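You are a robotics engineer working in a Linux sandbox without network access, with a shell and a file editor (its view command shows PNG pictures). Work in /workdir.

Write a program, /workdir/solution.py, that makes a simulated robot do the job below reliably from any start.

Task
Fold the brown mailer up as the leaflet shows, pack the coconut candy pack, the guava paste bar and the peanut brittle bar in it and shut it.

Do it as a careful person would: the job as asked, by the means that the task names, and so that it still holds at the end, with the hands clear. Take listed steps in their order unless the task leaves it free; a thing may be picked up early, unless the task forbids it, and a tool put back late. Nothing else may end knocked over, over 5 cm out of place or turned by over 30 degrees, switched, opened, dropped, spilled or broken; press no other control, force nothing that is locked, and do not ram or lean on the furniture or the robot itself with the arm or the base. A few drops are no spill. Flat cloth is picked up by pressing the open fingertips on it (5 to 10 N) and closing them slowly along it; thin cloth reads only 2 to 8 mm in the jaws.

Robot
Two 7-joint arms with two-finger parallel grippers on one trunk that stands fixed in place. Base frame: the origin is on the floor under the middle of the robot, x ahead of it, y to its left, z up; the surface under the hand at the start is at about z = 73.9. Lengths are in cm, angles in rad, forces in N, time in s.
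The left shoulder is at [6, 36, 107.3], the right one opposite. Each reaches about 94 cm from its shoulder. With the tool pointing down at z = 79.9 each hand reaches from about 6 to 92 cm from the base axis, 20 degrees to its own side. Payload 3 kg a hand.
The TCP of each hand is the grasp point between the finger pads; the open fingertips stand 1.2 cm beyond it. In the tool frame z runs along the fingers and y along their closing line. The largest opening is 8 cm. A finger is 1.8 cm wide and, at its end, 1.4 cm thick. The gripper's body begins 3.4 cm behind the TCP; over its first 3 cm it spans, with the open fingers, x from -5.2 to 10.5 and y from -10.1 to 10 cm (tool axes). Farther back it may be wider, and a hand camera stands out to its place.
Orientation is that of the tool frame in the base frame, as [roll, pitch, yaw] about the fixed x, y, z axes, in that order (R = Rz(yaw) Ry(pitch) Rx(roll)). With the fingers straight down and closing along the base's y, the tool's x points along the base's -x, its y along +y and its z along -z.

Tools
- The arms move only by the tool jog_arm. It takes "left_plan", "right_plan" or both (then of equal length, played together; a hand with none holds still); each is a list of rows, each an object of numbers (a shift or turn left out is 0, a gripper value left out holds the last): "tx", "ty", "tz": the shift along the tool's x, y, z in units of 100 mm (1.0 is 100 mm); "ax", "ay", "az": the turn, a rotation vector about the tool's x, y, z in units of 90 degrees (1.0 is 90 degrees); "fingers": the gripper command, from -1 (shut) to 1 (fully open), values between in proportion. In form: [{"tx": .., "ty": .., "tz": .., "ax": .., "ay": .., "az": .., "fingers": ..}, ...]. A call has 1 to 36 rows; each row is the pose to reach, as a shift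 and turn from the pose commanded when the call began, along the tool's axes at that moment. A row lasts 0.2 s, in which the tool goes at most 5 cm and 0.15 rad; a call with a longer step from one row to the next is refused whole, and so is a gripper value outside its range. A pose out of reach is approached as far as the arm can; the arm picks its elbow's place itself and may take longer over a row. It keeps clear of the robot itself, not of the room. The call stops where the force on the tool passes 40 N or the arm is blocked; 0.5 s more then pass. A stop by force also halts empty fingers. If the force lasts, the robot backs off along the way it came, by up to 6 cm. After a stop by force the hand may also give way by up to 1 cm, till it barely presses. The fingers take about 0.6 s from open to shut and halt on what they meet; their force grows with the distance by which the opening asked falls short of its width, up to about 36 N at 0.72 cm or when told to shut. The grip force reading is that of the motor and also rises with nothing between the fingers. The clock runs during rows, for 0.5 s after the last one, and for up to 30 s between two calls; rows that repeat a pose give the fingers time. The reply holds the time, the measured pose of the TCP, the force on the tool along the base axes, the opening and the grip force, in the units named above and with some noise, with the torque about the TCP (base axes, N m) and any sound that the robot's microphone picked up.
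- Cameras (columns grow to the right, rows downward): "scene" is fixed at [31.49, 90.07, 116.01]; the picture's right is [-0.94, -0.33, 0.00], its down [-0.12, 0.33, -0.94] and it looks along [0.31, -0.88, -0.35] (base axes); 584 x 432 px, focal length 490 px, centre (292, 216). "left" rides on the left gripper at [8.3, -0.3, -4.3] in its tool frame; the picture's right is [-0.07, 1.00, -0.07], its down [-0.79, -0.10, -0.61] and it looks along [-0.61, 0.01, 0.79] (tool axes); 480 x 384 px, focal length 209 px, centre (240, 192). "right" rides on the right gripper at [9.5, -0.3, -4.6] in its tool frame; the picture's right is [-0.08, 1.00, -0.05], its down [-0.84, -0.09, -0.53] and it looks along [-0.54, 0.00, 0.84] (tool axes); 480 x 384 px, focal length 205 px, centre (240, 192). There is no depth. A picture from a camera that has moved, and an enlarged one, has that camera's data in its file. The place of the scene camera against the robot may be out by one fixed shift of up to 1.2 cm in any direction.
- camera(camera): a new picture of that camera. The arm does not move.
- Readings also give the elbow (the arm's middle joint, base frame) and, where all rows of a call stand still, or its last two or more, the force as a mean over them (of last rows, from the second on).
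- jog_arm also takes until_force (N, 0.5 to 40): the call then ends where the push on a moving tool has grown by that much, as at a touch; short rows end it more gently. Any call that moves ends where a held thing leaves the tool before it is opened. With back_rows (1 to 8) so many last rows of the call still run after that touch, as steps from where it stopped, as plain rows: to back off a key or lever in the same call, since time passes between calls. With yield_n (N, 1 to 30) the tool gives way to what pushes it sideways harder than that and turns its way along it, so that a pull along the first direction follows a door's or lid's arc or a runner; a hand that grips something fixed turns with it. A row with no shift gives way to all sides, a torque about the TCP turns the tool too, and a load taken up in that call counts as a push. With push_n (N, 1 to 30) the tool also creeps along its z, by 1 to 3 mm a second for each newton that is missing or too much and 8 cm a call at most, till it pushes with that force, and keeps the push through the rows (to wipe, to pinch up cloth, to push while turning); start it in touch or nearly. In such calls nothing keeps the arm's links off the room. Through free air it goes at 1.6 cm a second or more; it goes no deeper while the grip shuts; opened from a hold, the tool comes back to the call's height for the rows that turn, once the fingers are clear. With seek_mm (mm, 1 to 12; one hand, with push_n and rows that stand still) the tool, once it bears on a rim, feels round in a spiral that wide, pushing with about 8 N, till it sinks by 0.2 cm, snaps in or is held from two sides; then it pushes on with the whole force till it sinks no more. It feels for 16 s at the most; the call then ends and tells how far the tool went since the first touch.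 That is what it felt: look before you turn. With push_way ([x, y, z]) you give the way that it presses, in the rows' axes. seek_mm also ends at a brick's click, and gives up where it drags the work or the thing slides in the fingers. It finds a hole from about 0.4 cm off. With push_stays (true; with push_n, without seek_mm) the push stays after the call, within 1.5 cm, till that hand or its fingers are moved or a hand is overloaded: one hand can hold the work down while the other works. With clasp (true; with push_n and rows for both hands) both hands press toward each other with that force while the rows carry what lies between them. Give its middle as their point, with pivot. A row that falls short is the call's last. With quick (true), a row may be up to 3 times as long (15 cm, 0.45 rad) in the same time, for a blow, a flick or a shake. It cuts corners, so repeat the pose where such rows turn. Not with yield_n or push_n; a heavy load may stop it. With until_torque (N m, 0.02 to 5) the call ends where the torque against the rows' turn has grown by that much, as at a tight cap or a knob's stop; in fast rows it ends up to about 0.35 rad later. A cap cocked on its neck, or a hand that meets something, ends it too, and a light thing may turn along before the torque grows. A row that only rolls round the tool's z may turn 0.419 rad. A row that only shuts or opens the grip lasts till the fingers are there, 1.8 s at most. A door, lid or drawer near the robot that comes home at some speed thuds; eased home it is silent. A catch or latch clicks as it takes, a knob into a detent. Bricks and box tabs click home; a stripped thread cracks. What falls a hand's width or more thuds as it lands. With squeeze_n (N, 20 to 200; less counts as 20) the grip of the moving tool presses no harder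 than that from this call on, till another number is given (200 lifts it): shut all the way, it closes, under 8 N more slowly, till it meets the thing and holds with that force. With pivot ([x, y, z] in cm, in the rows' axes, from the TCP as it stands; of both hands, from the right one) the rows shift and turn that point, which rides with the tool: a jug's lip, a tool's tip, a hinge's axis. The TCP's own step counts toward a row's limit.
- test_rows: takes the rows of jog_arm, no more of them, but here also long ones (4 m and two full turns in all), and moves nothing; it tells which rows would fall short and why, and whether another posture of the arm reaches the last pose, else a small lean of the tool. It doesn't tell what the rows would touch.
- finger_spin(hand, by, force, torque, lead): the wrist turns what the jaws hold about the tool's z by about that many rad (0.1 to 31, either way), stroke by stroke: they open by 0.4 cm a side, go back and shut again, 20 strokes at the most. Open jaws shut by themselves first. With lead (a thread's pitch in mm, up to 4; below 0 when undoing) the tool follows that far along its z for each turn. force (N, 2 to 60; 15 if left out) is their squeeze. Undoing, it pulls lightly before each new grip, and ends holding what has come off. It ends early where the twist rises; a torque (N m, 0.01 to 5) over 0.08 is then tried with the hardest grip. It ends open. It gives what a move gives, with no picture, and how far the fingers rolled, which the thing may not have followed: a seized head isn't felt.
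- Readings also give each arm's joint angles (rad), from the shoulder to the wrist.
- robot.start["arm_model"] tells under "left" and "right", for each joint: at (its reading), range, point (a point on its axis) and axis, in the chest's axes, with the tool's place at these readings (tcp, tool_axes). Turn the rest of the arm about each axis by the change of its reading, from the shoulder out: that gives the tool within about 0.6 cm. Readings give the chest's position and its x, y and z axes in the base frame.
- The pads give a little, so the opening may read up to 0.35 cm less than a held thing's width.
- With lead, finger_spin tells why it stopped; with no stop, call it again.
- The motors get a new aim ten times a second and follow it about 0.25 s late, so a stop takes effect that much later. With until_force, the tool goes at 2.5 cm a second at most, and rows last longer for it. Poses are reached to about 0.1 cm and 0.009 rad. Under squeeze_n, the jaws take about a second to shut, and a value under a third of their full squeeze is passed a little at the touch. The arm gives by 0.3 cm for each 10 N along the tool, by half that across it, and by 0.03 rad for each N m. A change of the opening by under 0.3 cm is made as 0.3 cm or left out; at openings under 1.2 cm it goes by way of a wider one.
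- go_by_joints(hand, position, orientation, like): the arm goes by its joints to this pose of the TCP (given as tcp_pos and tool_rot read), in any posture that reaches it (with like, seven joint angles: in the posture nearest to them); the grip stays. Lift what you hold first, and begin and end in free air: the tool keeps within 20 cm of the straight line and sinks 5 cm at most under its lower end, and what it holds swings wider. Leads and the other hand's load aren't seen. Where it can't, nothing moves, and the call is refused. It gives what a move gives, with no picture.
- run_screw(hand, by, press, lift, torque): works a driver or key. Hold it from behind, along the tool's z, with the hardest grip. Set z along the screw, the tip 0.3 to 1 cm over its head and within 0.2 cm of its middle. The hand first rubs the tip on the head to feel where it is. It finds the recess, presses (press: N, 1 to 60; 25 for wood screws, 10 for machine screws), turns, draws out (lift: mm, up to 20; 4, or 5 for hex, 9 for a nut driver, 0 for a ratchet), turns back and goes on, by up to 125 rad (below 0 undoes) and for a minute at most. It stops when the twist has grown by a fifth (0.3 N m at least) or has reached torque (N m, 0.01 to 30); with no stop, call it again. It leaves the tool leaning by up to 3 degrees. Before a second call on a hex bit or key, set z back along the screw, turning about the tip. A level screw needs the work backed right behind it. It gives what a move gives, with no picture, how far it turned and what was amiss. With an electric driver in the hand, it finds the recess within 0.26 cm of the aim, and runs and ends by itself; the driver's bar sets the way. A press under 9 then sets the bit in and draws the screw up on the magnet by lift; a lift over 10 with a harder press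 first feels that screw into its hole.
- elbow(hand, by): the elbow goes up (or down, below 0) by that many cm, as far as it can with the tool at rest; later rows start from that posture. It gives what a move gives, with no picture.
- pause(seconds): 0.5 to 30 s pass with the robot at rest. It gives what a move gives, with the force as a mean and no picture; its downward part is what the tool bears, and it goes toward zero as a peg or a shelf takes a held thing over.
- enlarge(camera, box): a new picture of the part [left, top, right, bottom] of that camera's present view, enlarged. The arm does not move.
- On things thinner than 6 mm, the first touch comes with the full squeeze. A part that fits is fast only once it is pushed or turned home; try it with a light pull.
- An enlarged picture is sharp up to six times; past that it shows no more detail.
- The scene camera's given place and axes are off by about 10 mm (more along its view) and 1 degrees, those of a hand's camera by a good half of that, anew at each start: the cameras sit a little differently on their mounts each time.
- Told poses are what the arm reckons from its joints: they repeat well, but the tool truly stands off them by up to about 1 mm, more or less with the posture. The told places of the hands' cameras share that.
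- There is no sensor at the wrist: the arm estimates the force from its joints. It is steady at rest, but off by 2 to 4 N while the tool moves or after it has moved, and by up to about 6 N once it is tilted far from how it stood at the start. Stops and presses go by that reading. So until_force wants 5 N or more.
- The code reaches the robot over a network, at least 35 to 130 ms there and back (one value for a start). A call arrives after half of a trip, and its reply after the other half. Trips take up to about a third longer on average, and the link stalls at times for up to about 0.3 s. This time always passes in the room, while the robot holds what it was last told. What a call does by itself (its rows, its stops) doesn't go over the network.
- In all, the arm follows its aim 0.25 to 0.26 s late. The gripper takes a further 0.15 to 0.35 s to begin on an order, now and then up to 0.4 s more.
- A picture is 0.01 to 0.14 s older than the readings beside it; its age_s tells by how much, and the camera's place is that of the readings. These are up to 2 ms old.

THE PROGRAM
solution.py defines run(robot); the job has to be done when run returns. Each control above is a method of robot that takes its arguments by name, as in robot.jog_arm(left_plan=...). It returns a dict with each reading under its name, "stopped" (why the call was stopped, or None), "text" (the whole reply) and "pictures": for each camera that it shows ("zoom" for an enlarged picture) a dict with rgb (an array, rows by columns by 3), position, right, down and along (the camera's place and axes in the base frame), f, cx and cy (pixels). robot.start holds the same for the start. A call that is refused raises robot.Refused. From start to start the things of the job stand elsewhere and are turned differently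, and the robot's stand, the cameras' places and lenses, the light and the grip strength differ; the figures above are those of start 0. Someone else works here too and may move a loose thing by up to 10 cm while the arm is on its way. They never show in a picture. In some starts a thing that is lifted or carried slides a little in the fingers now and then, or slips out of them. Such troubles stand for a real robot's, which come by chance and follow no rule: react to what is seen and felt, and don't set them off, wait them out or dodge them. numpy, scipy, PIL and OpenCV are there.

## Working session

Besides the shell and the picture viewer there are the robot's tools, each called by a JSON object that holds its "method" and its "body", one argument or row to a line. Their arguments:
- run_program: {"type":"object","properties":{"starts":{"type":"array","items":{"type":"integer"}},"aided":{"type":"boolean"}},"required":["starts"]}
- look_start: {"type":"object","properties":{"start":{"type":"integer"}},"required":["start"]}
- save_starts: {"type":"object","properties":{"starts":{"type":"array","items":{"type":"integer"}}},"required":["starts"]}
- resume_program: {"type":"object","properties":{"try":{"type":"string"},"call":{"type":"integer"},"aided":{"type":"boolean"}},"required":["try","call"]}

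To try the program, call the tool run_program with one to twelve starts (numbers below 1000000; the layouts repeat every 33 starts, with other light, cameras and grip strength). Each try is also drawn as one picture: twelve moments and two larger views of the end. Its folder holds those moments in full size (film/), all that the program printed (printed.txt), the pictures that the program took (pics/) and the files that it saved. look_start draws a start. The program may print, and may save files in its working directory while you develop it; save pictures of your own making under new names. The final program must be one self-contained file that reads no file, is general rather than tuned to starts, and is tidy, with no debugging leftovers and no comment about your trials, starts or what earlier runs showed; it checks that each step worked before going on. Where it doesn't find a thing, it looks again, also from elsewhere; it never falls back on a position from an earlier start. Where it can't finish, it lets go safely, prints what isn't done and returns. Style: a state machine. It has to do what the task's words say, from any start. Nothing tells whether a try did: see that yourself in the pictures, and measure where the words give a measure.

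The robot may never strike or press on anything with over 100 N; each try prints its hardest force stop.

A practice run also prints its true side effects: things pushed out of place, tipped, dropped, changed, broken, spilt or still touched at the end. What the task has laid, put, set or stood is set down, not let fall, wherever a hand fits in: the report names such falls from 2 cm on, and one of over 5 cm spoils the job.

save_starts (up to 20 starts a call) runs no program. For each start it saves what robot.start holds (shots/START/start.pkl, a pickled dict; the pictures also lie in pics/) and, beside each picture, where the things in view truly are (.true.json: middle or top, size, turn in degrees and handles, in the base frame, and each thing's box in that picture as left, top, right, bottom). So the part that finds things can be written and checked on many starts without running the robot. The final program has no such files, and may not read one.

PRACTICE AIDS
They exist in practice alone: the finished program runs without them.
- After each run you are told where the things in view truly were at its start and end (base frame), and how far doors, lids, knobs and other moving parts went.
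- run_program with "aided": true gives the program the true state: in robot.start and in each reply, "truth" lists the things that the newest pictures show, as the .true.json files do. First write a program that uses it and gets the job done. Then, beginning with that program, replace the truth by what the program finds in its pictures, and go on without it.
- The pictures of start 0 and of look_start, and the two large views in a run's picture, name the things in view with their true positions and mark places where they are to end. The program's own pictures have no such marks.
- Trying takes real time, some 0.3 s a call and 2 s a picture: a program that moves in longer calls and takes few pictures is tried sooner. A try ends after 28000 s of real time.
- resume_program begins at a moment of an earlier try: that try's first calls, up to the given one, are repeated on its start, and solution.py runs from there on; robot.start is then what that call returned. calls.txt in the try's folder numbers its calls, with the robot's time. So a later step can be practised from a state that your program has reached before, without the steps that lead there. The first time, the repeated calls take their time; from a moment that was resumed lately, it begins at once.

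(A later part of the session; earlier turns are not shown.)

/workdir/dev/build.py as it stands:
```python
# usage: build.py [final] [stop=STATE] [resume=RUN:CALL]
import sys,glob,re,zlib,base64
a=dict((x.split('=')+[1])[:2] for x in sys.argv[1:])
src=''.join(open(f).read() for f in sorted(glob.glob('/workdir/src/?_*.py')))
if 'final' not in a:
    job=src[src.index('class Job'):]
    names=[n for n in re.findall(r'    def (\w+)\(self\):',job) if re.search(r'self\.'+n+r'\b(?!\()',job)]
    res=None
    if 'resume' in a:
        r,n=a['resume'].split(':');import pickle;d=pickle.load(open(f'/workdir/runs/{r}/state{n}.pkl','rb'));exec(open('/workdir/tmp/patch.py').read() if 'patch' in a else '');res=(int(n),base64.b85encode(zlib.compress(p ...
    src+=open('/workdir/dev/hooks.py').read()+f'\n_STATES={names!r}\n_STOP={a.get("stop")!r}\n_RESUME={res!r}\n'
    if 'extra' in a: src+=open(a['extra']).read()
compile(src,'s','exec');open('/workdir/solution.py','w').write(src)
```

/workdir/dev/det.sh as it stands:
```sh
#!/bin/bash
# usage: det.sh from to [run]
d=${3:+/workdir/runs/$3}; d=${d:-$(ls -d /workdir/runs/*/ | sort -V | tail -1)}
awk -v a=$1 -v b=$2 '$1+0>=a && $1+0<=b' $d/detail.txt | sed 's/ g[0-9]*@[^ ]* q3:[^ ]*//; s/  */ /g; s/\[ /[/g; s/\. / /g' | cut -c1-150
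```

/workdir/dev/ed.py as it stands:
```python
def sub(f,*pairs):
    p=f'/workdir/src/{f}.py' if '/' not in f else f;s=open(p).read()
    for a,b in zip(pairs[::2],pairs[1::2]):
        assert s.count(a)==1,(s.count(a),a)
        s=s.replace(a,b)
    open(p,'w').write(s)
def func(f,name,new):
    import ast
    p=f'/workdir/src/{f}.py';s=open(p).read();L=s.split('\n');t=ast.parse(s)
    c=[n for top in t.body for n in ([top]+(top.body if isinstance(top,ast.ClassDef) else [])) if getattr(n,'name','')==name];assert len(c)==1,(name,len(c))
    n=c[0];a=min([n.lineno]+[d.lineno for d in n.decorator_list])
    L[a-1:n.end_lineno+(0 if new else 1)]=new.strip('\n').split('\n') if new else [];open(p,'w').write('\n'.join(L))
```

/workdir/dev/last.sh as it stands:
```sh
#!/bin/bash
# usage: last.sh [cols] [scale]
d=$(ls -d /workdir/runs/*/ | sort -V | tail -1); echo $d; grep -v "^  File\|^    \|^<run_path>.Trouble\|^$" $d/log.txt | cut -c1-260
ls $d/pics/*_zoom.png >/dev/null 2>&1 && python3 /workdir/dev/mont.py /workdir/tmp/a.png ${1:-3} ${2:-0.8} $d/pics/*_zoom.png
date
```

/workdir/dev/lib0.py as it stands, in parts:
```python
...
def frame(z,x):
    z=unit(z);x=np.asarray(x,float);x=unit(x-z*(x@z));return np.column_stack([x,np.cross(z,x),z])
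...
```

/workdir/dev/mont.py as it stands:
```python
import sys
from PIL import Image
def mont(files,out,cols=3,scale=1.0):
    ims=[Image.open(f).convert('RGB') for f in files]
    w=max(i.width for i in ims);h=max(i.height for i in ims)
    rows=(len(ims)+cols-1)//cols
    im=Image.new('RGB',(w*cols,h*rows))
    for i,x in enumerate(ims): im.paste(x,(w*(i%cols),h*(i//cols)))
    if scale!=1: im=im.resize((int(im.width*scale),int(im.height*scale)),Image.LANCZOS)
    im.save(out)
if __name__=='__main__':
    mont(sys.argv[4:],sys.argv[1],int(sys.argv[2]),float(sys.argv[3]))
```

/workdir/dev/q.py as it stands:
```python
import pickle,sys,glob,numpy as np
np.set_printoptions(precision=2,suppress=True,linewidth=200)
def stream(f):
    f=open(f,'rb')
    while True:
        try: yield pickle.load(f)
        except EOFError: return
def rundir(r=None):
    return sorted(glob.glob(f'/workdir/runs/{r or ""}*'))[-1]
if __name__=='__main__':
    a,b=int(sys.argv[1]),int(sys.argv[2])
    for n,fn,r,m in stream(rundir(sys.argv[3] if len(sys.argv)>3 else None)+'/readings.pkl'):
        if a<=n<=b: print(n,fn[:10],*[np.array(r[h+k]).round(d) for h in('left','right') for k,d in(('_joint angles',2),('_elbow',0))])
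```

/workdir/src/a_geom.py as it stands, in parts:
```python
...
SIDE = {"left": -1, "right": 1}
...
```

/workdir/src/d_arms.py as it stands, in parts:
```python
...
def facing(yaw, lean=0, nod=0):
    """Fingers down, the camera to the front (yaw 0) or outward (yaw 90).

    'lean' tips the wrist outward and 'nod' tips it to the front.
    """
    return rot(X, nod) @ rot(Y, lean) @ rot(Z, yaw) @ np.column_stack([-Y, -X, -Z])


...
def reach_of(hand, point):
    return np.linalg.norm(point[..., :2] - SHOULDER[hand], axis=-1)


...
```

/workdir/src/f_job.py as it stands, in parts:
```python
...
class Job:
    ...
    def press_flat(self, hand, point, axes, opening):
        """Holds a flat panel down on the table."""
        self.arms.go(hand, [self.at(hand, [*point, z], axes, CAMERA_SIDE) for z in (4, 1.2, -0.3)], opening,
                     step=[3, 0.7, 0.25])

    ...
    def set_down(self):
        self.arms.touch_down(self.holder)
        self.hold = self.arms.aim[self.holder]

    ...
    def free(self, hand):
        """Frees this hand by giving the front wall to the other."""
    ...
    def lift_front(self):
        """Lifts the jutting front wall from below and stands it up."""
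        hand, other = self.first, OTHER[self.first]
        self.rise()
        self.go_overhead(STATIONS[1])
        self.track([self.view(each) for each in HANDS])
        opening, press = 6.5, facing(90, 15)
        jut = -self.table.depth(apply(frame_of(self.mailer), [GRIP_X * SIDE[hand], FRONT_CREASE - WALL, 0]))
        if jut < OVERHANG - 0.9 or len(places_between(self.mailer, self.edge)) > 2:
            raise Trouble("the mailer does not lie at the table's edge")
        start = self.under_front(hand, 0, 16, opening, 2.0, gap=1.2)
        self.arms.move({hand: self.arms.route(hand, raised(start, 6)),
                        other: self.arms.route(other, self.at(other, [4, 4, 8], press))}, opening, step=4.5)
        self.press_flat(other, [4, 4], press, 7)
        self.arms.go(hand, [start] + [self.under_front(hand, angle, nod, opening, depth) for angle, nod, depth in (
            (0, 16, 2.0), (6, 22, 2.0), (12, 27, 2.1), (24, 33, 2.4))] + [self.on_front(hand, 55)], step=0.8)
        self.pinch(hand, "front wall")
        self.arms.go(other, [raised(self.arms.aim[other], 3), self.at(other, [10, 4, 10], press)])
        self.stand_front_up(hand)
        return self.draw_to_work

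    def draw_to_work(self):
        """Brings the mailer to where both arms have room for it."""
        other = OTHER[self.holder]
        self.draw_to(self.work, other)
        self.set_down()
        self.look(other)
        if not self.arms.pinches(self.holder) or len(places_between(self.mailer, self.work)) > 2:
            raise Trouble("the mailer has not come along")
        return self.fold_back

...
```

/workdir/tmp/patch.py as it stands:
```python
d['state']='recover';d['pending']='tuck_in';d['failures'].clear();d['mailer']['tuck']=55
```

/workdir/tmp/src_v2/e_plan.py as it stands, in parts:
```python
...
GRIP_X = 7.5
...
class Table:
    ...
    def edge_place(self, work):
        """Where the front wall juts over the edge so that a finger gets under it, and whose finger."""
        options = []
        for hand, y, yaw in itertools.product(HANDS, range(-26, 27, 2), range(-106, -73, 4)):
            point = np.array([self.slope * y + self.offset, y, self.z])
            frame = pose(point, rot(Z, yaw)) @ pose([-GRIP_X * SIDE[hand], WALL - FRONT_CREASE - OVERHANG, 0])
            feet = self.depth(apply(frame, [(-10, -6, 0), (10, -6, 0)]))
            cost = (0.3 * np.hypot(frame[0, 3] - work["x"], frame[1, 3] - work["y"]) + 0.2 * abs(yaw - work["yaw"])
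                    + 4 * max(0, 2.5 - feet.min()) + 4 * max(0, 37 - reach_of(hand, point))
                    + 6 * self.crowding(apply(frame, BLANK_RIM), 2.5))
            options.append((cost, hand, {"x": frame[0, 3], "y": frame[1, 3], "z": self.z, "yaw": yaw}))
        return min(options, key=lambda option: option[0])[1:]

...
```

{"method": "run_program", "body": {
  "starts": [27],
  "aided": true
}}

```text
start 27: the program ran to its end; ended at 912 s after 233 calls; force stops 0; side effects: none; picture: runs/097_start27/film.png
truly, at the start (base frame, cm): brown mailer middle [54.0, 7.5, 73.2], turned -94.0 degrees; coconut candy pack middle [69.5, -26.6, 73.9]; brown mailer inside top [54.4, 7.5, 73.3], turned -94.0 degrees; guava paste bar middle [42.5, 33.2, 73.9], turned -142.0 degrees; peanut brittle bar middle [48.9, -25.9, 73.9], turned 79.0 degrees; brown mailer left outer wall middle [55.0, 21.1, 73.2], turned to -0.0 degrees (shut 90.0, open 0.0); brown mailer left wall top middle [55.3, 25.2, 73.2], turned to 0.0 degrees (shut 90.0, open 0.0); brown mailer left front ear middle [45.6, 20.2, 73.2], turned to -0.0 degrees (shut 90.0, open 0.0); brown mailer left back ear middle [64.1, 18.9, 73.2], turned to 0.0 degrees (shut 90.0, open 0.0); brown mailer left inner wall middle [55.6, 29.2, 73.2], turned to 0.0 degrees (shut 90.0, open 0.0); brown mailer front wall middle [44.7, 8.2, 73.2], turned to 0.0 degrees (shut 90.0, open 0.0); brown mailer back wall middle [63.4, 6.9, 73.2], turned to -0.0 degrees (shut 90.0, open 0.0); brown mailer left lid wing middle [73.4, 17.7, 73.2], turned to 0.0 degrees (shut 90.0, open 0.0); brown mailer lid middle [72.6, 6.2, 73.2], turned to -0.0 degrees (shut 90.0, open 0.0); brown mailer right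 inner wall middle [52.5, -14.1, 73.2], turned to 0.0 degrees (shut 90.0, open 0.0); brown mailer right outer wall middle [53.1, -6.0, 73.2], turned to -0.0 degrees (shut 90.0, open 0.0)
truly, at the end (base frame, cm): brown mailer middle [54.0, 7.5, 73.2], turned -94.0 degrees; coconut candy pack middle [69.5, -26.6, 73.9]; brown mailer inside top [54.4, 7.5, 73.3], turned -94.0 degrees; guava paste bar middle [42.5, 33.2, 73.9], turned -142.0 degrees; peanut brittle bar middle [48.9, -25.9, 73.9], turned 79.0 degrees; brown mailer right front ear middle [43.9, -3.8, 73.2], turned to -0.0 degrees (shut 90.0, open 0.0); brown mailer front wall middle [44.7, 8.2, 73.2], turned to 0.0 degrees (shut 90.0, open 0.0); brown mailer right outer wall middle [53.1, -6.0, 73.2], turned to -0.0 degrees (shut 90.0, open 0.0); brown mailer right wall top middle [52.8, -10.1, 73.2], turned to 0.0 degrees (shut 90.0, open 0.0); brown mailer right inner wall middle [52.5, -14.1, 73.2], turned to 0.0 degrees (shut 90.0, open 0.0); brown mailer left front ear middle [45.6, 20.2, 73.2], turned to -0.0 degrees (shut 90.0, open 0.0); brown mailer right back ear middle [62.4, -5.1, 73.2], turned to 0.0 degrees (shut 90.0, open 0.0); brown mailer back wall middle [63.4, 6.9, 73.2], turned to -0.0 degrees (shut 90.0, open 0.0); brown mailer left outer wall middle [55.0, 21.1, 73.2], turned to -0.0 degrees (shut 90.0, open 0.0)
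truly, parts that move: brown mailer left outer wall turns from 90 (shut) to 0 (open) degrees: -0 at the start, -0 to -0 on the way, -0 at the end; brown mailer left wall top turns from 90 (shut) to 0 (open) degrees: 0 at the start, 0 to 0 on the way, 0 at the end; brown mailer left front ear turns from 90 (shut) to 0 (open) degrees: -0 at the start, -0 to -0 on the way, -0 at the end; brown mailer left back ear turns from 90 (shut) to 0 (open) degrees: 0 at the start, 0 to 0 on the way, 0 at the end; brown mailer left inner wall turns from 90 (shut) to 0 (open) degrees: 0 at the start, 0 to 0 on the way, 0 at the end; brown mailer front wall turns from 90 (shut) to 0 (open) degrees: 0 at the start, 0 to 0 on the way, 0 at the end; brown mailer back wall turns from 90 (shut) to 0 (open) degrees: -0 at the start, -0 to -0 on the way, -0 at the end; brown mailer left lid wing turns from 90 (shut) to 0 (open) degrees: 0 at the start, 0 to 0 on the way, 0 at the end
```

```bash
cd /workdir && bash dev/last.sh | cut -c1-190
```

```text
/workdir/runs/097_start27/
   take_front right would meet the robot's body; short by 1.5 cm and 0.157 rad) [-21   0   0] [ 8 -9  9] 34 4.8/4.9 [0.5, -0.8]
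   take_front right would meet the robot's body; short by 3.9 cm and 0.14 rad) [-21   0   0] [ 7 -9  7] 34 4.8/4.9 [0.5, -0.8]
   take_front right would meet the robot's body; short by 2.3 cm and 0.122 rad) [-21   0   0] [ 7 -9  8] 35 4.8/4.9 [0.5, -0.8]
   free right  6 at its end (1 is at the shoulder); short by 2.6 cm and 0.0 [-7 -6  5] [15 -7 13] 24 4.8/4.9 [0.3, -0.1]
   look right  6 at its end (1 is at the shoulder); short by 3.5 cm and 0.1 [-7 -6  5] [14 -5 15] 24 4.8/4.9 [0.3, -0.1]
   fold_front_ear right  7 at its end (1 is at the shoulder); short by 0.2 cm and 0.1 [-7 -6  5] [13 -8 10] 23 4.9/4.9 [0.3, -1.2]
   fold_front_ear right  7 at its end (1 is at the shoulder); short by 0.2 cm and 0.0 [-7 -6  5] [13 -8  9] 23 4.9/4.9 [0.3, -1.2]
   fold_front_ear right  7 at its end (1 is at the shoulder); short by 0.4 cm and 0.0 [-7 -6  5] [13 -7  9] 23 4.9/4.9 [0.3, -1.2]
   fold_back_ear right  7 at its end (1 is at the shoulder); short by 2.6 cm and 0.1 [-7 -6  5] [15 -5  9] 23 4.9/4.9 [0.3, -1.3]
   fold_back_ear right  7 at its end (1 is at the shoulder); short by 1.6 cm and 0.1 [-7 -6  5] [14 -5  8] 23 4.9/4.9 [0.3, -1.2]
   fold_back_ear right  7 at its end (1 is at the shoulder); short by 1.5 cm and 0.1 [-7 -6  5] [14 -5  8] 23 4.9/4.9 [0.3, -1.2]
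   look right  7 at its end (1 is at the shoulder); short by 1.1 cm and 0.0 [-7 -6  5] [14 -6  9] 24 4.9/4.9 [0.3, -0.9]
   raise_wall right  7 at its end (1 is at the shoulder); short by 2.8 cm and 0.1 [-7 -6  5] [17 -5  9] 25 4.9/4.9 [0.3, -0.9]
   raise_wall right  7 at its end (1 is at the shoulder); short by 1.0 cm and 0.1 [-7 -6  5] [16 -6  8] 25 4.9/4.9 [0.3, -0.9]
   raise_wall right  7 at its end (1 is at the shoulder); short by 1.0 cm and 0.1 [-7 -6  5] [16 -6  7] 25 4.9/4.9 [0.3, -0.9]
   roll_wall right  7 at its end (1 is at the shoulder); short by 2.0 cm and 0.1 [-7 -6  5] [12 -3  7] 25 4.9/4.9 [0.3, -0.3]
   roll_wall right  7 at its end (1 is at the shoulder); short by 1.7 cm and 0.0 [-7 -6  5] [11 -3  6] 24 4.9/4.9 [0.3, -0.4]
   roll_wall right  7 at its end (1 is at the shoulder); short by 1.2 cm and 0.0 [-7 -6  5] [11 -3  6] 23 4.9/4.9 [0.3, -0.6]
   seat_wall right  7 at its end (1 is at the shoulder); short by 1.6 cm and 0.1 [-7 -6  5] [10 -2  4] 22 4.9/4.9 [0.3, -0.7]
   seat_wall right  7 at its end (1 is at the shoulder); short by 2.9 cm and 0.1 [-7 -6  5] [10 -2  7] 22 4.9/4.9 [0.3, -0.7]
   seat_wall right  7 at its end (1 is at the shoulder); short by 3.1 cm and 0.0 [-7 -6  5] [12 -3  8] 22 4.9/4.9 [0.3, -0.8]
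   look right  7 at its end (1 is at the shoulder); short by 1.2 cm and 0.0 [-7 -6  5] [12 -3  7] 22 4.9/4.9 [0.3, -0.8]
   pinch_rim right  7 at its end (1 is at the shoulder); short by 0.9 cm and 0.0 [-7 -6  5] [14 -5 11] 24 4.9/4.9 [0.3, -0.5]
   free right  6 at its end (1 is at the shoulder); short by 3.1 cm and 0.1 [-7 -6  5] [15 -7 13] 23 4.8/4.9 [-0.1, 0.1]
   lay_in right  6 at its end (1 is at the shoulder); short by 3.9 cm and 0.0 [-7 -6  5] [24 -1 10] 36 4.9/4.9 [-0.1, -0.4]
   lay_in right  6 at its end (1 is at the shoulder); short by 3.4 cm and 0.0 [-7 -6  5] [18 -1 10] 31 4.9/4.9 [-0.1, -0.4]
   lay_in right  6 at its end (1 is at the shoulder); short by 1.3 cm and 0.0 [-7 -6  5] [17 -1  9] 28 4.9/4.9 [-0.1, -0.4]
   pinch_rim right  6 at its end (1 is at the shoulder); short by 3.0 cm and 0.0 [-7 -6  5] [10 -4 11] 18 4.9/4.9 [-0.1, -0.4]
   free right  6 at its end (1 is at the shoulder); short by 2.6 cm and 0.0 [-7 -6  5] [15 -7 13] 24 4.8/4.9 [-0.2, -0.0]
   fold_wing right  6 at its end (1 is at the shoulder); short by 3.1 cm and 0.1 [-7 -6  5] [16 -5 14] 25 4.8/4.9 [-0.2, -0.0]
   fold_wing right  6 at its end (1 is at the shoulder); short by 2.1 cm and 0.1 [-7 -6  5] [14 -4 12] 25 4.8/4.9 [-0.2, -0.0]
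   fold_wing right  6 at its end (1 is at the shoulder); short by 2.0 cm and 0.1 [-7 -6  5] [13 -4 12] 25 4.8/4.9 [-0.2, -0.0]
   lower_lid right  6 at its end (1 is at the shoulder); short by 3.5 cm and 0.1 [-7 -6  7] [14  0 15] 25 4.9/4.9 [-0.2, 0.5]
   lower_lid right  6 at its end (1 is at the shoulder); short by 1.6 cm and 0.0 [-11  -5  10] [13  0 14] 28 4.9/4.9 [-0.4, 0.5]
   lower_lid right  6 at its end (1 is at the shoulder); short by 1.6 cm and 0.1 [-13  -5  11] [13  1 13] 29 4.9/4.9 [-0.5, 0.5]
   tuck_in right  6 at its end (1 is at the shoulder); short by 1.9 cm and 0.0 [-25  -3  22] [12  0 13] 40 4.9/4.9 [-0.5, 0.6]
   tuck_in right  6 at its end (1 is at the shoulder); short by 0.8 cm and 0.1 [-27  -3  23] [12 -2 11] 45 4.9/4.9 [-0.5, 0.9]
   tuck_in right  6 at its end (1 is at the shoulder); short by 1.1 cm and 0.1 [-28  -3  24] [10 -2 10] 46 4.9/4.9 [-0.5, 0.9]
   rise right  6 at its end (1 is at the shoulder); short by 3.8 cm and 0.1 [-7 -3 16] [17 -3 16] 26 4.9/4.9 [-1.0, 1.0]
(43, -14, -84, 'right', 40, -12) {'take_front': 4, 'free': 3, 'look': 10, 'fold_front_ear': 7, 'fold_back_ear': 13, 'raise_wall': 25, 'roll_wall': 6, 'seat_wall': 3, 'pinch_rim': 2, 'lay_in'
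   fold_front_ear right would meet the other arm; short by 1.6 cm and 0.0 rad) [-8 -6  5] [11 -2  5] 18 3.9/2.9 [0.4, 1.7]
(41, -16, -90, 'left', 38, -14) {'fold_front_ear': 1} 148
   fold_front_ear left  would meet the other arm; short by 2.3 cm and 0.0 rad) [-8 -3  5] [ 7 -6  5] 19 4.9/4.9 [2.7, -0.3]
(40, 6, -96, 'left', 36, 6) {'fold_front_ear': 1} 140
(38, -4, -90, 'right', 32, -2) {} 37
(44, -2, -90, 'left', 31, -8) {} 32
(44, -2, -90, 'right', 41, 4) {} 31
(39, -10, -90, 'right', 37, 0) {} 34
(50, 4, -102, 'left', 51, 4) {} 33
   lift_front left  would meet the other arm; short by 2.3 cm and 0.017 rad) [-12  -7  11] [ 6  3 13] 21 3.9/3.8 [2.0, 0.3]
(46, -8, -82, 'left', 46, -8) {'lift_front': 1} 33
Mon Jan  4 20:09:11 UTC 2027
```

```bash
cd /workdir && cat > dev/e38.py <<'EOF'
import sys;sys.path.insert(0,'dev')
from ed import *
sub('f_job','''        self.set_down()
        return self.pending
''','''        self.set_down()
        self.free(hand)
        return self.pending
''','6.5, facing(90, 15)','6.5, facing(90, 18)','[4, 4, 8], press','[7, 4, 8], press','self.press_flat(other, [4, 4], press, 7)','self.press_flat(other, [6, 4], press, 7)')
sub('e_plan','''            cost = (0.3 * np.hypot(frame[0, 3]''','''            own_side = max(-SIDE[hand] * y, GRIP_X - SIDE[hand] * work["y"])
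            cost = (0.3 * np.hypot(frame[0, 3]''','''4 * max(0, 37 - reach_of(hand, point))
''','''4 * max(0, 37 - reach_of(hand, point)) + 2 * max(0, own_side - 9)
''')
EOF
python3 dev/e38.py; python3 dev/build.py
```

```text
(no output)
```

{"method": "run_program", "body": {
  "starts": [5],
  "aided": true
}}

```text
start 5: the program ran to its end; ended at 718 s after 335 calls; force stops 0; side effects: none; picture: runs/098_start5/film.png
truly, at the start (base frame, cm): brown mailer middle [40.9, -10.7, 75.1], turned -113.0 degrees; coconut candy pack middle [55.7, -37.6, 75.7]; brown mailer inside top [41.3, -10.8, 75.2], turned -113.0 degrees; guava paste bar middle [51.2, -50.9, 75.7], turned -14.0 degrees; peanut brittle bar middle [48.5, 28.0, 75.7], turned 22.0 degrees; brown mailer left lid wing middle [62.5, -7.4, 75.1], turned to 0.0 degrees (shut 90.0, open 0.0); brown mailer left back ear middle [54.2, -3.2, 75.1], turned to 0.0 degrees (shut 90.0, open 0.0); leaflet middle [80.1, 20.0, 88.2], turned -118.0 degrees; brown mailer lid middle [58.1, -18.0, 75.1], turned to -0.0 degrees (shut 90.0, open 0.0); brown mailer left wall top middle [47.9, 5.6, 75.1], turned to 0.0 degrees (shut 90.0, open 0.0); brown mailer left inner wall middle [49.4, 9.3, 75.1], turned to 0.0 degrees (shut 90.0, open 0.0); brown mailer right lid wing middle [53.5, -28.5, 75.1], turned to 0.0 degrees (shut 90.0, open 0.0); brown mailer right back ear middle [44.7, -25.4, 75.1], turned to 0.0 degrees (shut 90.0, open 0.0); brown mailer left outer wall middle [46.3, 1.8, 75.1], turned to -0.0 degrees (shut 90.0, open 0.0); brown mailer tuck flap middle [66.3, -21.4, 75.1], turned to -0.0 degrees (shut 90.0, open 0.0); brown mailer back wall middle [49.6, -14.4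, 75.1], turned to -0.0 degrees (shut 90.0, open 0.0)
truly, at the end (base frame, cm): brown mailer middle [40.4, -17.5, 75.1], turned -81.0 degrees; coconut candy pack middle [40.8, -18.8, 76.1]; brown mailer inside top [40.8, -17.4, 75.2], turned -81.0 degrees; guava paste bar middle [40.5, -18.2, 77.9], turned 99.0 degrees; peanut brittle bar middle [48.8, 27.9, 75.7], turned 22.0 degrees; brown mailer right wall top middle [41.8, -26.9, 82.6], turned to 89.0 degrees (shut 90.0, open 0.0); brown mailer right lid wing middle [51.7, -27.4, 86.3], turned to 1.2 degrees (shut 90.0, open 0.0); brown mailer right inner wall middle [41.8, -26.5, 78.9], turned to 90.4 degrees (shut 90.0, open 0.0); brown mailer right outer wall middle [41.9, -27.2, 78.8], turned to 89.6 degrees (shut 90.0, open 0.0); brown mailer front wall middle [34.8, -18.3, 78.8], turned to 89.8 degrees (shut 90.0, open 0.0); brown mailer lid middle [50.0, -16.0, 86.3], turned to -46.5 degrees (shut 90.0, open 0.0); brown mailer tuck flap middle [53.3, -15.5, 93.4], turned to 59.2 degrees (shut 90.0, open 0.0); brown mailer back wall middle [46.0, -16.6, 78.8], turned to 89.6 degrees (shut 90.0, open 0.0); brown mailer left wall top middle [39.0, -8.1, 82.6], turned to 89.5 degrees (shut 90.0, open 0.0); brown mailer left front ear middle [35.9, -8.5, 78.7], turned to 89.5 degrees (shut 90.0, open 0.0); brown mailer left inner wall middle [39.0, -8.4, 78.9], turned to 89.9 degrees (shut 90.0, open 0.0)
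truly, parts that move: brown mailer left lid wing turns from 90 (shut) to 0 (open) degrees: 0 at the start, 0 to 0.6 on the way, 0.6 at the end; brown mailer left back ear turns from 90 (shut) to 0 (open) degrees: 0 at the start, -69.3 to 154.3 on the way, 89.5 at the end; brown mailer lid turns from 90 (shut) to 0 (open) degrees: -0 at the start, -85.3 to 3.9 on the way, -46.5 at the end; brown mailer left wall top turns from 90 (shut) to 0 (open) degrees: 0 at the start, 0 to 99.6 on the way, 89.5 at the end; brown mailer left inner wall turns from 90 (shut) to 0 (open) degrees: 0 at the start, 0 to 98.5 on the way, 89.9 at the end; brown mailer right lid wing turns from 90 (shut) to 0 (open) degrees: 0 at the start, 0 to 2.2 on the way, 1.2 at the end; brown mailer right back ear turns from 90 (shut) to 0 (open) degrees: 0 at the start, -69.3 to 156.8 on the way, 89.5 at the end; brown mailer left outer wall turns from 90 (shut) to 0 (open) degrees: -0 at the start, -1.5 to 90.3 on the way, 89.6 at the end
pack_sweet: left hand out of reach, approached as far as the arm can: row 29 (row 29: the arm would meet the other arm; short by 0.3 cm and 0.0 rad)
pack_sweet: left hand out of reach, approached as far as the arm can: row 29 (row 29: the arm would meet the other arm; short by 0.4 cm and 0.0 rad)
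pack_sweet: left hand out of reach, approached as far as the arm can: row 30 (row 30: the arm would meet the other arm; short by 1.7 cm and 0.0 rad)
pack_sweet: left hand out of reach, approached as far as the arm can: row 30 (row 30: the arm would meet the other arm; short by 1.8 cm and 0.0 rad)
Not done: peanut brittle bar, left wing, right wing, lid.
```

```bash
cd /workdir && bash dev/last.sh | cut -c1-190
```

```text
/workdir/runs/098_start5/
survey #0 t0   
   fit#10l 1095 0.86 [0.43 -0.47 0.9 1.0] -> [0.06 0.02 0.1 0.1] |  off0.10,0.003
feel_table #10 t13  [0.06 0.02 0.1 0.1] 
   fit#24l 1091 0.86 [0.01 0.03 -0.0 -0.0] -> [0.01 0.02 -0.0 -0.0] |  off0.12,0.000
plan_slide #24 t40  [0.01 0.02 -0.0 -0.0] 
   fit#28l 357 0.89 [0.22 -0.01 -0.0 1.0] -> [0.10 0.00 -0.0 0.1] |  
park_sweet #28 t45  [0.10 0.00 -0.0 0.1] 
plan_slide #40 t64  [0.06 0.00 -0.0 0.0] 
   fit#44l 354 0.89 [0.22 -0.01 -0.0 1.0] -> [0.05 0.02 -0.0 0.1] |  
park_sweet #44 t68  [0.05 0.02 -0.0 0.1] 
plan_slide #56 t86  [0.01 0.02 -0.0 0.0] 
   fit#60l 351 0.89 [0.22 -0.01 -0.0 1.0] -> [0.10 -0.00 -0.0 0.1] |  
slide_blank #60 t91  [0.10 -0.00 -0.0 0.1] 
   fit#63l 295 0.69 [0.06 0.01 -0.0 0.0] -> [0.01 0.00 -0.0 -0.0] |  
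lift_front #67 t106  [-0.08 -0.06 -0.0 -0.8] 
   fit#71l 317 0.75 [-0.08 -0.05 -0.0 -0.8] -> [0.03 -0.01 -0.0 0.0] |  
draw_to_work #78 t128 FW=88 [-0.11 0.27 0.1 -0.2 t1] {'press_flat': 19, 'lift_front': 19, 'pinch': 19}
   fit#84r 206 0.77 [-0.10 0.26 -0.0 0.1] -> [0.10 0.00 -0.0 0.0] | FW=89 
fold_back #84 t134  [0.10 0.00 -0.0 0.0] 
   fit#92r 183 0.75 [0.12 -0.04 -0.0 -0.1] -> [0.09 0.02 -0.0 0.1] back=60 | BW=60 
crease_back #92 t159  [0.09 0.02 -0.0 0.1] 
   fit#106l 153 0.75 [0.14 0.02 -0.0 0.3] -> [0.05 -0.01 -0.0 0.0] back=98 front=47 | LBE=-35 lid=2 RBE=-35 
take_front #106 t206  [0.05 -0.01 -0.0 0.0] {'press_flat': 18, 'crease_back': 28, 'let_go': 17, 'look': 17}
   fit#117r 138 0.58 [0.00 0.11 -0.0 0.1] -> [-0.12 -0.01 -0.0 0.1] | BW=91 
fold_ears #122 t235  [-0.13 0.10 -0.0 -0.1] {'take_front': 17, 'pinch': 17, 'gap': (16.5, 120)}
   fit#124l 182 0.72 [-0.13 0.10 -0.0 -0.1] -> [-0.01 -0.02 -0.0 -0.1] back=89 l front ear=-0 l back ear=-35 | BW=90 
   fit#138l 186 0.73 [-0.01 -0.02 -0.0 -0.1] -> [-0.01 -0.05 -0.0 -0.1] back=88 l front ear=80 l back ear=90 | LFE=86 lid=0 
fold_ears #138 t282  [-0.01 -0.05 -0.0 -0.1] {'gap': (16.4, 127)}
   fit#145r 136 0.69 [-0.04 0.23 -0.0 0.4 t1] -> [0.08 -0.01 -0.0 0.1 t1] back=88 r front ear=6 r back ear=-34 | BW=89 LBE=90 
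   fit#159r 140 0.69 [0.10 -0.05 -0.0 0.1 t1] -> [0.11 -0.07 -0.0 0.0 t1] back=89 r front ear=88 r back ear=88 | RFE=87 RLW=1 
fold_wall #159 t340  [0.11 -0.07 -0.0 0.0 t1] {'gap': (16.3, 147)}
   ! 171 roll_wall {'stopped': 'stopped in row 1 (right hand): the held thing left the tool; the commanded pose is now the measured one'}
   ! 172 roll_wall {'stopped': 'stopped in row 1 (right hand): the held thing left the tool; the commanded pose is now the measured one'}
   ! 178 seat_wall {'heard': 'click, click'}
   fit#182r 125 0.67 [-0.12 -0.08 -0.0 0.2] -> [-0.03 -0.03 -0.0 0.3] back=88 r wall=90 | RFE=90 
fold_wall #182 t392  [-0.03 -0.03 -0.0 0.3] {'gap': (16.7, 165), 'seat_wall': 27}
   fit#189l 163 0.73 [0.00 -0.14 -0.0 -0.0] -> [0.05 -0.02 -0.0 -0.3] back=87 l wall=2 | RBE=90 RIW=90 ROW=90 RWT=89 
   ! 204 roll_wall {'heard': 'click, click'}
   fit#210l 143 0.73 [-0.06 -0.10 -0.0 0.0] -> [0.10 0.00 -0.0 -0.3] back=89 l wall=90 | FW=90 LWT=90 
tip_lid_back #210 t451  [0.10 0.00 -0.0 -0.3] {'gap': (16.7, 195), 'seat_wall': 20}
   fit#220l 153 0.77 [0.10 0.01 -0.0 -0.3] -> [0.14 0.04 -0.0 0.0] lid=-48 | LFE=90 LIW=90 
pack_sweet #220 t475  [0.14 0.04 -0.0 0.0] 
   fit#227r 138 0.70 [0.12 0.03 -0.0 0.0] -> [-0.02 0.00 -0.0 0.2] lid=-49 | LOW=90 
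   fit#241r 136 0.71 [-0.02 -0.04 -0.0 0.4] -> [-0.02 -0.04 -0.0 0.3] lid=-52 |  
pack_sweet #241 t516  [-0.02 -0.04 -0.0 0.3] {'gap': (12.6, 237)}
   fit#255r 137 0.72 [-0.02 -0.04 -0.0 0.3] -> [0.04 -0.06 -0.0 0.2] lid=-51 |  
pack_sweet #255 t545  [0.04 -0.06 -0.0 0.2] {'gap': (12.7, 251)}
   fit#262l 148 0.73 [0.06 -0.08 -0.0 0.0] -> [0.12 0.00 -0.0 -0.4] lid=-50 |  
   ! 271 lay_in {'left hand out of reach, approached as far as the arm can': 'row 29 (row 29: the arm would meet the other arm; short by 0.3 cm and 0.0 rad)'}
   TROUBLE 271 pack_sweet>lay_in>go>move left hand out of reach, approached as far as the arm can: row 29 (row 29: the arm would meet the other arm; short by 0.3 cm and 0.0 rad) 
recover #271 t575  [0.10 0.05 -0.0 -0.5] 
pack_sweet #278 t595  [0.11 0.08 -0.0 -0.3] 
   fit#280l 147 0.73 [0.11 0.08 -0.0 -0.3] -> [0.11 -0.01 -0.0 -0.2] lid=-47 |  
   ! 289 lay_in {'left hand out of reach, approached as far as the arm can': 'row 29 (row 29: the arm would meet the other arm; short by 0.4 cm and 0.0 rad)'}
   TROUBLE 289 pack_sweet>lay_in>go>move left hand out of reach, approached as far as the arm can: row 29 (row 29: the arm would meet the other arm; short by 0.4 cm and 0.0 rad) 
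recover #289 t614  [0.07 -0.01 -0.0 -0.0] 
pack_sweet #296 t634  [0.09 -0.01 -0.0 -0.1] 
   fit#298l 146 0.72 [0.09 -0.01 -0.0 -0.1] -> [0.15 0.00 -0.0 -0.2] lid=-47 |  
   ! 307 lay_in {'left hand out of reach, approached as far as the arm can': 'row 30 (row 30: the arm would meet the other arm; short by 1.7 cm and 0.0 rad)'}
   TROUBLE 307 pack_sweet>lay_in>go>move left hand out of reach, approached as far as the arm can: row 30 (row 30: the arm would meet the other arm; short by 1.7 cm and 0.0 rad) 
recover #307 t654  [0.11 -0.02 -0.0 -0.4] 
pack_sweet #314 t674  [0.10 0.01 -0.0 -0.2] 
   fit#316l 143 0.72 [0.10 0.01 -0.0 -0.2] -> [0.06 0.00 -0.0 -0.1] lid=-46 |  
   ! 325 lay_in {'left hand out of reach, approached as far as the arm can': 'row 30 (row 30: the arm would meet the other arm; short by 1.8 cm and 0.0 rad)'}
   TROUBLE 325 pack_sweet>lay_in>go>move left hand out of reach, approached as far as the arm can: row 30 (row 30: the arm would meet the other arm; short by 1.8 cm and 0.0 rad) 
give_up #325 t694  [0.09 -0.01 -0.0 0.1] 
work [ 40 -18 -82] [ 38.01 -18.01 -82.  ] left
END #335 t718 real1992 lid=-46 TF=59 
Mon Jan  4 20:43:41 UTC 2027
```

```bash
cd /workdir; grep -h "^\(236\|237\|250\|251\|271\|289\|307\|120\|127\|147\|165\|195\) " runs/098_start5/detail.txt | cut -c1-110; python3 dev/q.py 271 271 098;python3 dev/q.py 307 307 098; grep -h " lay_in " runs/087_start6/detail.txt | cut -c1-100; bash dev/det.sh 160 180 098_start5 | cut -c1-130
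```

```text
120 pinch lF[1 1 1] R[ 6.9 -5.7  5.1]F[ 1 -1 -1]w0.3 g16@4.9/4.9 q3:0.3,-1.9  [-0.14 -0.02 -0.0 0.2]
127 fold_front_ear lF[1 2 0] rF[1 0 0] g16@4.9/4.9 q3:0.3,-1.9  [0.01 -0.03 -0.0 -0.0]
147 fold_front_ear lF[ 1  1 -1] R[ 7.2 -3.   5.1]F[1 2 0]w0.0 g16@4.9/4.9 q3:0.4,-2.2 RFE=150 [0.09 0.01 0.1 0
165 roll_wall lF[ 0  0 -1] R[ 6.6 -1.1  8.7]F[1 0 0]w2.0 g17@4.9/4.9 q3:0.4,-0.5 RIW=15 RWT=68 [0.08 -0.00 -0.
195 roll_wall L[-6.7 -1.   8.5]F[2 0 0]w2.0 rF[ 1  0 -2] g17@4.9/4.9 q3:-0.2,-1.8 LWT=73 [-0.04 -0.00 -0.0 -0.
236 lay_in lF[ 2  0 -1] R[ 2.2  0.1 10.8]F[ 0  0 -1]w3.22 g14@4.8/4.9 q3:-0.0,0.3  [0.01 0.00 -0.0 0.3]
237 lay_in lF[1 0 0] R[2.3 0.2 3.4]F[0 2 4]w3.22 g13@4.9/4.8 q3:-0.0,0.2  [-0.02 -0.09 -0.0 0.2]
250 lay_in lF[1 0 0] R[ 2.3 -0.  11. ]F[ 1  1 -1]w5.22 g14@4.7/4.9 q3:-0.0,1.0 lid=-50 [-0.01 -0.03 -0.0 0.3]
251 lay_in lF[1 0 1] R[2.3 0.  3.6]F[-1  2  2]w5.22 g13@4.9/4.8 q3:-0.0,0.7  [-0.02 -0.09 -0.0 0.1]
271 lay_in L[-7.2 -1.3 11.7]F[ 1  2 -2]w4.9 rF[-2 -2  3] g18@4.4/2.9 q3:-0.0,0.7  [0.10 0.05 -0.0 -0.5]
289 lay_in L[-7.3 -1.5 11.5]F[ 2  1 -1]w4.9 rF[0 0 1] g18@4.4/2.9 q3:0.1,0.7  [0.07 -0.01 -0.0 -0.0]
307 lay_in L[-7.  -1.1 11.5]F[ 1  1 -1]w4.9 rF[-2  0 -1] g18@4.4/2.9 q3:0.2,0.7  [0.11 -0.02 -0.0 -0.4]
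271 lay_in [ 0.99  0.33 -0.02  2.17  0.01  0.63 -0.45] [ 16.  21. 134.] [-0.26  0.05  0.67  2.9   1.01  0.25 -2.31] [ 15. -33. 138.]
307 lay_in [ 0.76  0.35  0.21  2.16 -0.12  0.64 -0.35] [ 18.  22. 134.] [-0.26  0.05  0.66  2.9   1.01  0.25 -2.31] [ 15. -33. 138.]
283 lay_in lF[ 1 -1 -1] R[ 2.3  0.2 10.9]F[ 1 -2 -4]w5.1 g14@4.8/4.9 q3:0.7,2.3  [-0.12 -0.05 -0.1 0
284 lay_in lF[ 1 -2  0] R[2.3 0.2 3.4]F[-1  0  2]w5.1 g13@4.9/4.8 q3:0.7,2.7 lid=-83 [-0.12 -0.07 -0
286 lay_in lF[-1 -2 -2] R[ 6.  -1.8 16.9]F[-2 -1 -2]w6.0 g18@4.4/4.9 q3:0.6,2.3 BW=89 lid=-51 [-0.12
297 lay_in lF[ 0 -1  0] R[26.9 27.3  3.9]F[-3 -1 -2]w4.38 g36@3.9/2.3 q3:0.6,2.4  [-0.10 0.11 -0.1 0
298 lay_in lF[ 0 -2 -1] R[ 2.3 -0.  11. ]F[-1 -2 -2]w4.38 g14@4.7/4.9 q3:0.6,2.3  [-0.10 0.09 -0.1 0
299 lay_in lF[-1 -2 -1] R[2.2 0.  4.3]F[-1 -3  2]w4.38 g12@4.9/4.9 q3:0.7,2.7 lid=-68 [-0.10 0.09 -0
301 lay_in lF[ 0 -2  0] R[ 6.  -2.1 16.9]F[-1 -1 -2]w5.19 g18@4.4/4.9 q3:0.6,2.3 lid=-51 [-0.10 0.11
160 raise_wall lF[0 2 0] R[27.5 -3.6 1.2]F[0 0 -1]w0.0 [0.12 -0.05 -0.0 0.1 t1]
161 raise_wall L[-6.8 -2.4 9.8]F[0 0 -1]w0.3 rF[1 1 -1] BW=82 FW=88 [0.08 0.56 2.7 0.1 t28]
162 raise_wall lF[-1 -2 1] R[24.1 -3.6 1.2]F[3 2 -3]w0.0 ROW=2 [0.02 0.58 2.6 0.2 t28]
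163 raise_wall L[-6.7 -5.8 5.2]F[0 0 1]w0.3 R[23.3 -3.7 3.8]F[3 1 -3]w0.0 RIW=8 ROW=14 RWT=9 [0.07 -0.00 0.1 0.5 t1]
164 raise_wall lF[-1 0 -1] R[6.5 -1.1 8.8]F[3 0 1]w0.0 FW=89 RBE=90 RFE=90 RIW=13 ROW=90 RWT=66 [0.03 0.00 -0.0 0.3]
165 roll_wall lF[0 0 -1] R[6.6 -1.1 8.7]F[1 0 0]w2.0 RIW=15 RWT=68 [0.08 -0.00 -0.0 0.4]
166 roll_wall lF[0 0 -1] R[7.6 -1.1 8.7]F[0 1 2]w3.96 RWT=69 [0.08 -0.03 -0.0 0.2]
167 roll_wall lF[3 0 0] R[8.3 -1.1 8.7]F[-2 1 0]w5.57 RIW=13 [0.13 -0.06 -0.0 0.1]
168 roll_wall lF[1 1 0] R[7.4 -1 3.9]F[0 0 1]w5.57 RIW=51 RWT=80 [0.14 -0.05 -0.0 0.2]
169 roll_wall lF[-2 -1 0] R[8.1 -1.2 3.8]F[2 1 -1]w4.05 RIW=62 RWT=82 [0.01 -0.11 -0.0 0.1]
170 roll_wall lF[-3 -1 0] R[8.6 -1.1 3.8]F[2 2 -1]w2.88 BW=83 RIW=71 RWT=85 [0.04 -0.06 -0.0 0.2]
171 roll_wall lF[0 1 1] R[9 -1 4.]F[-1 2 0]w2.07 RIW=87 ROW=89 RWT=79 [-0.07 0.02 0.1 0.3 t1]
172 roll_wall lF[1 1 -1] R[9.1 -0.9 3.8]F[1 0 2]w2.0 [-0.13 0.03 -0.0 0.5]
173 roll_wall lF[0 1 -2] R[9 -1 3.8]F[1 2 2]w2.0 [-0.14 -0.01 -0.0 0.1]
174 roll_wall lF[-3 1 0] R[9.1 -1 3.8]F[2 1 0]w1.5 RIW=102 ROW=90 RWT=71 [-0.21 0.00 -0.0 0.2]
175 roll_wall lF[-8 -3 1] R[9.2 -1 3.9]F[7 4 0]w0.92 RIW=112 RWT=67 [-0.36 0.00 -0.0 0.2]
176 roll_wall lF[1 -1 -1] R[9.4 -1 3.8]F[0 1 0]w0.92 RIW=107 RWT=73 [-0.10 -0.04 -0.0 0.1]
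177 roll_wall lF[2 -1 0] R[9.4 -1 3.8]F[0 1 0]w3.01 [-0.10 -0.02 -0.0 0.1]
178 seat_wall lF[2 0 -2] R[9.5 -1 3.1]F[-1 -7 26]w3.01 BW=88 RIW=90 RWT=90 [-0.15 0.03 -0.0 0.4]
179 seat_wall lF[3 1 -2] rF[-1 -7 26] [-0.15 0.03 -0.0 0.4]
180 seat_wall lF[1 0 0] R[12.9 -4 15 ]F[1 0 0]w3.01 [-0.12 -0.06 -0.0 0.2]
```

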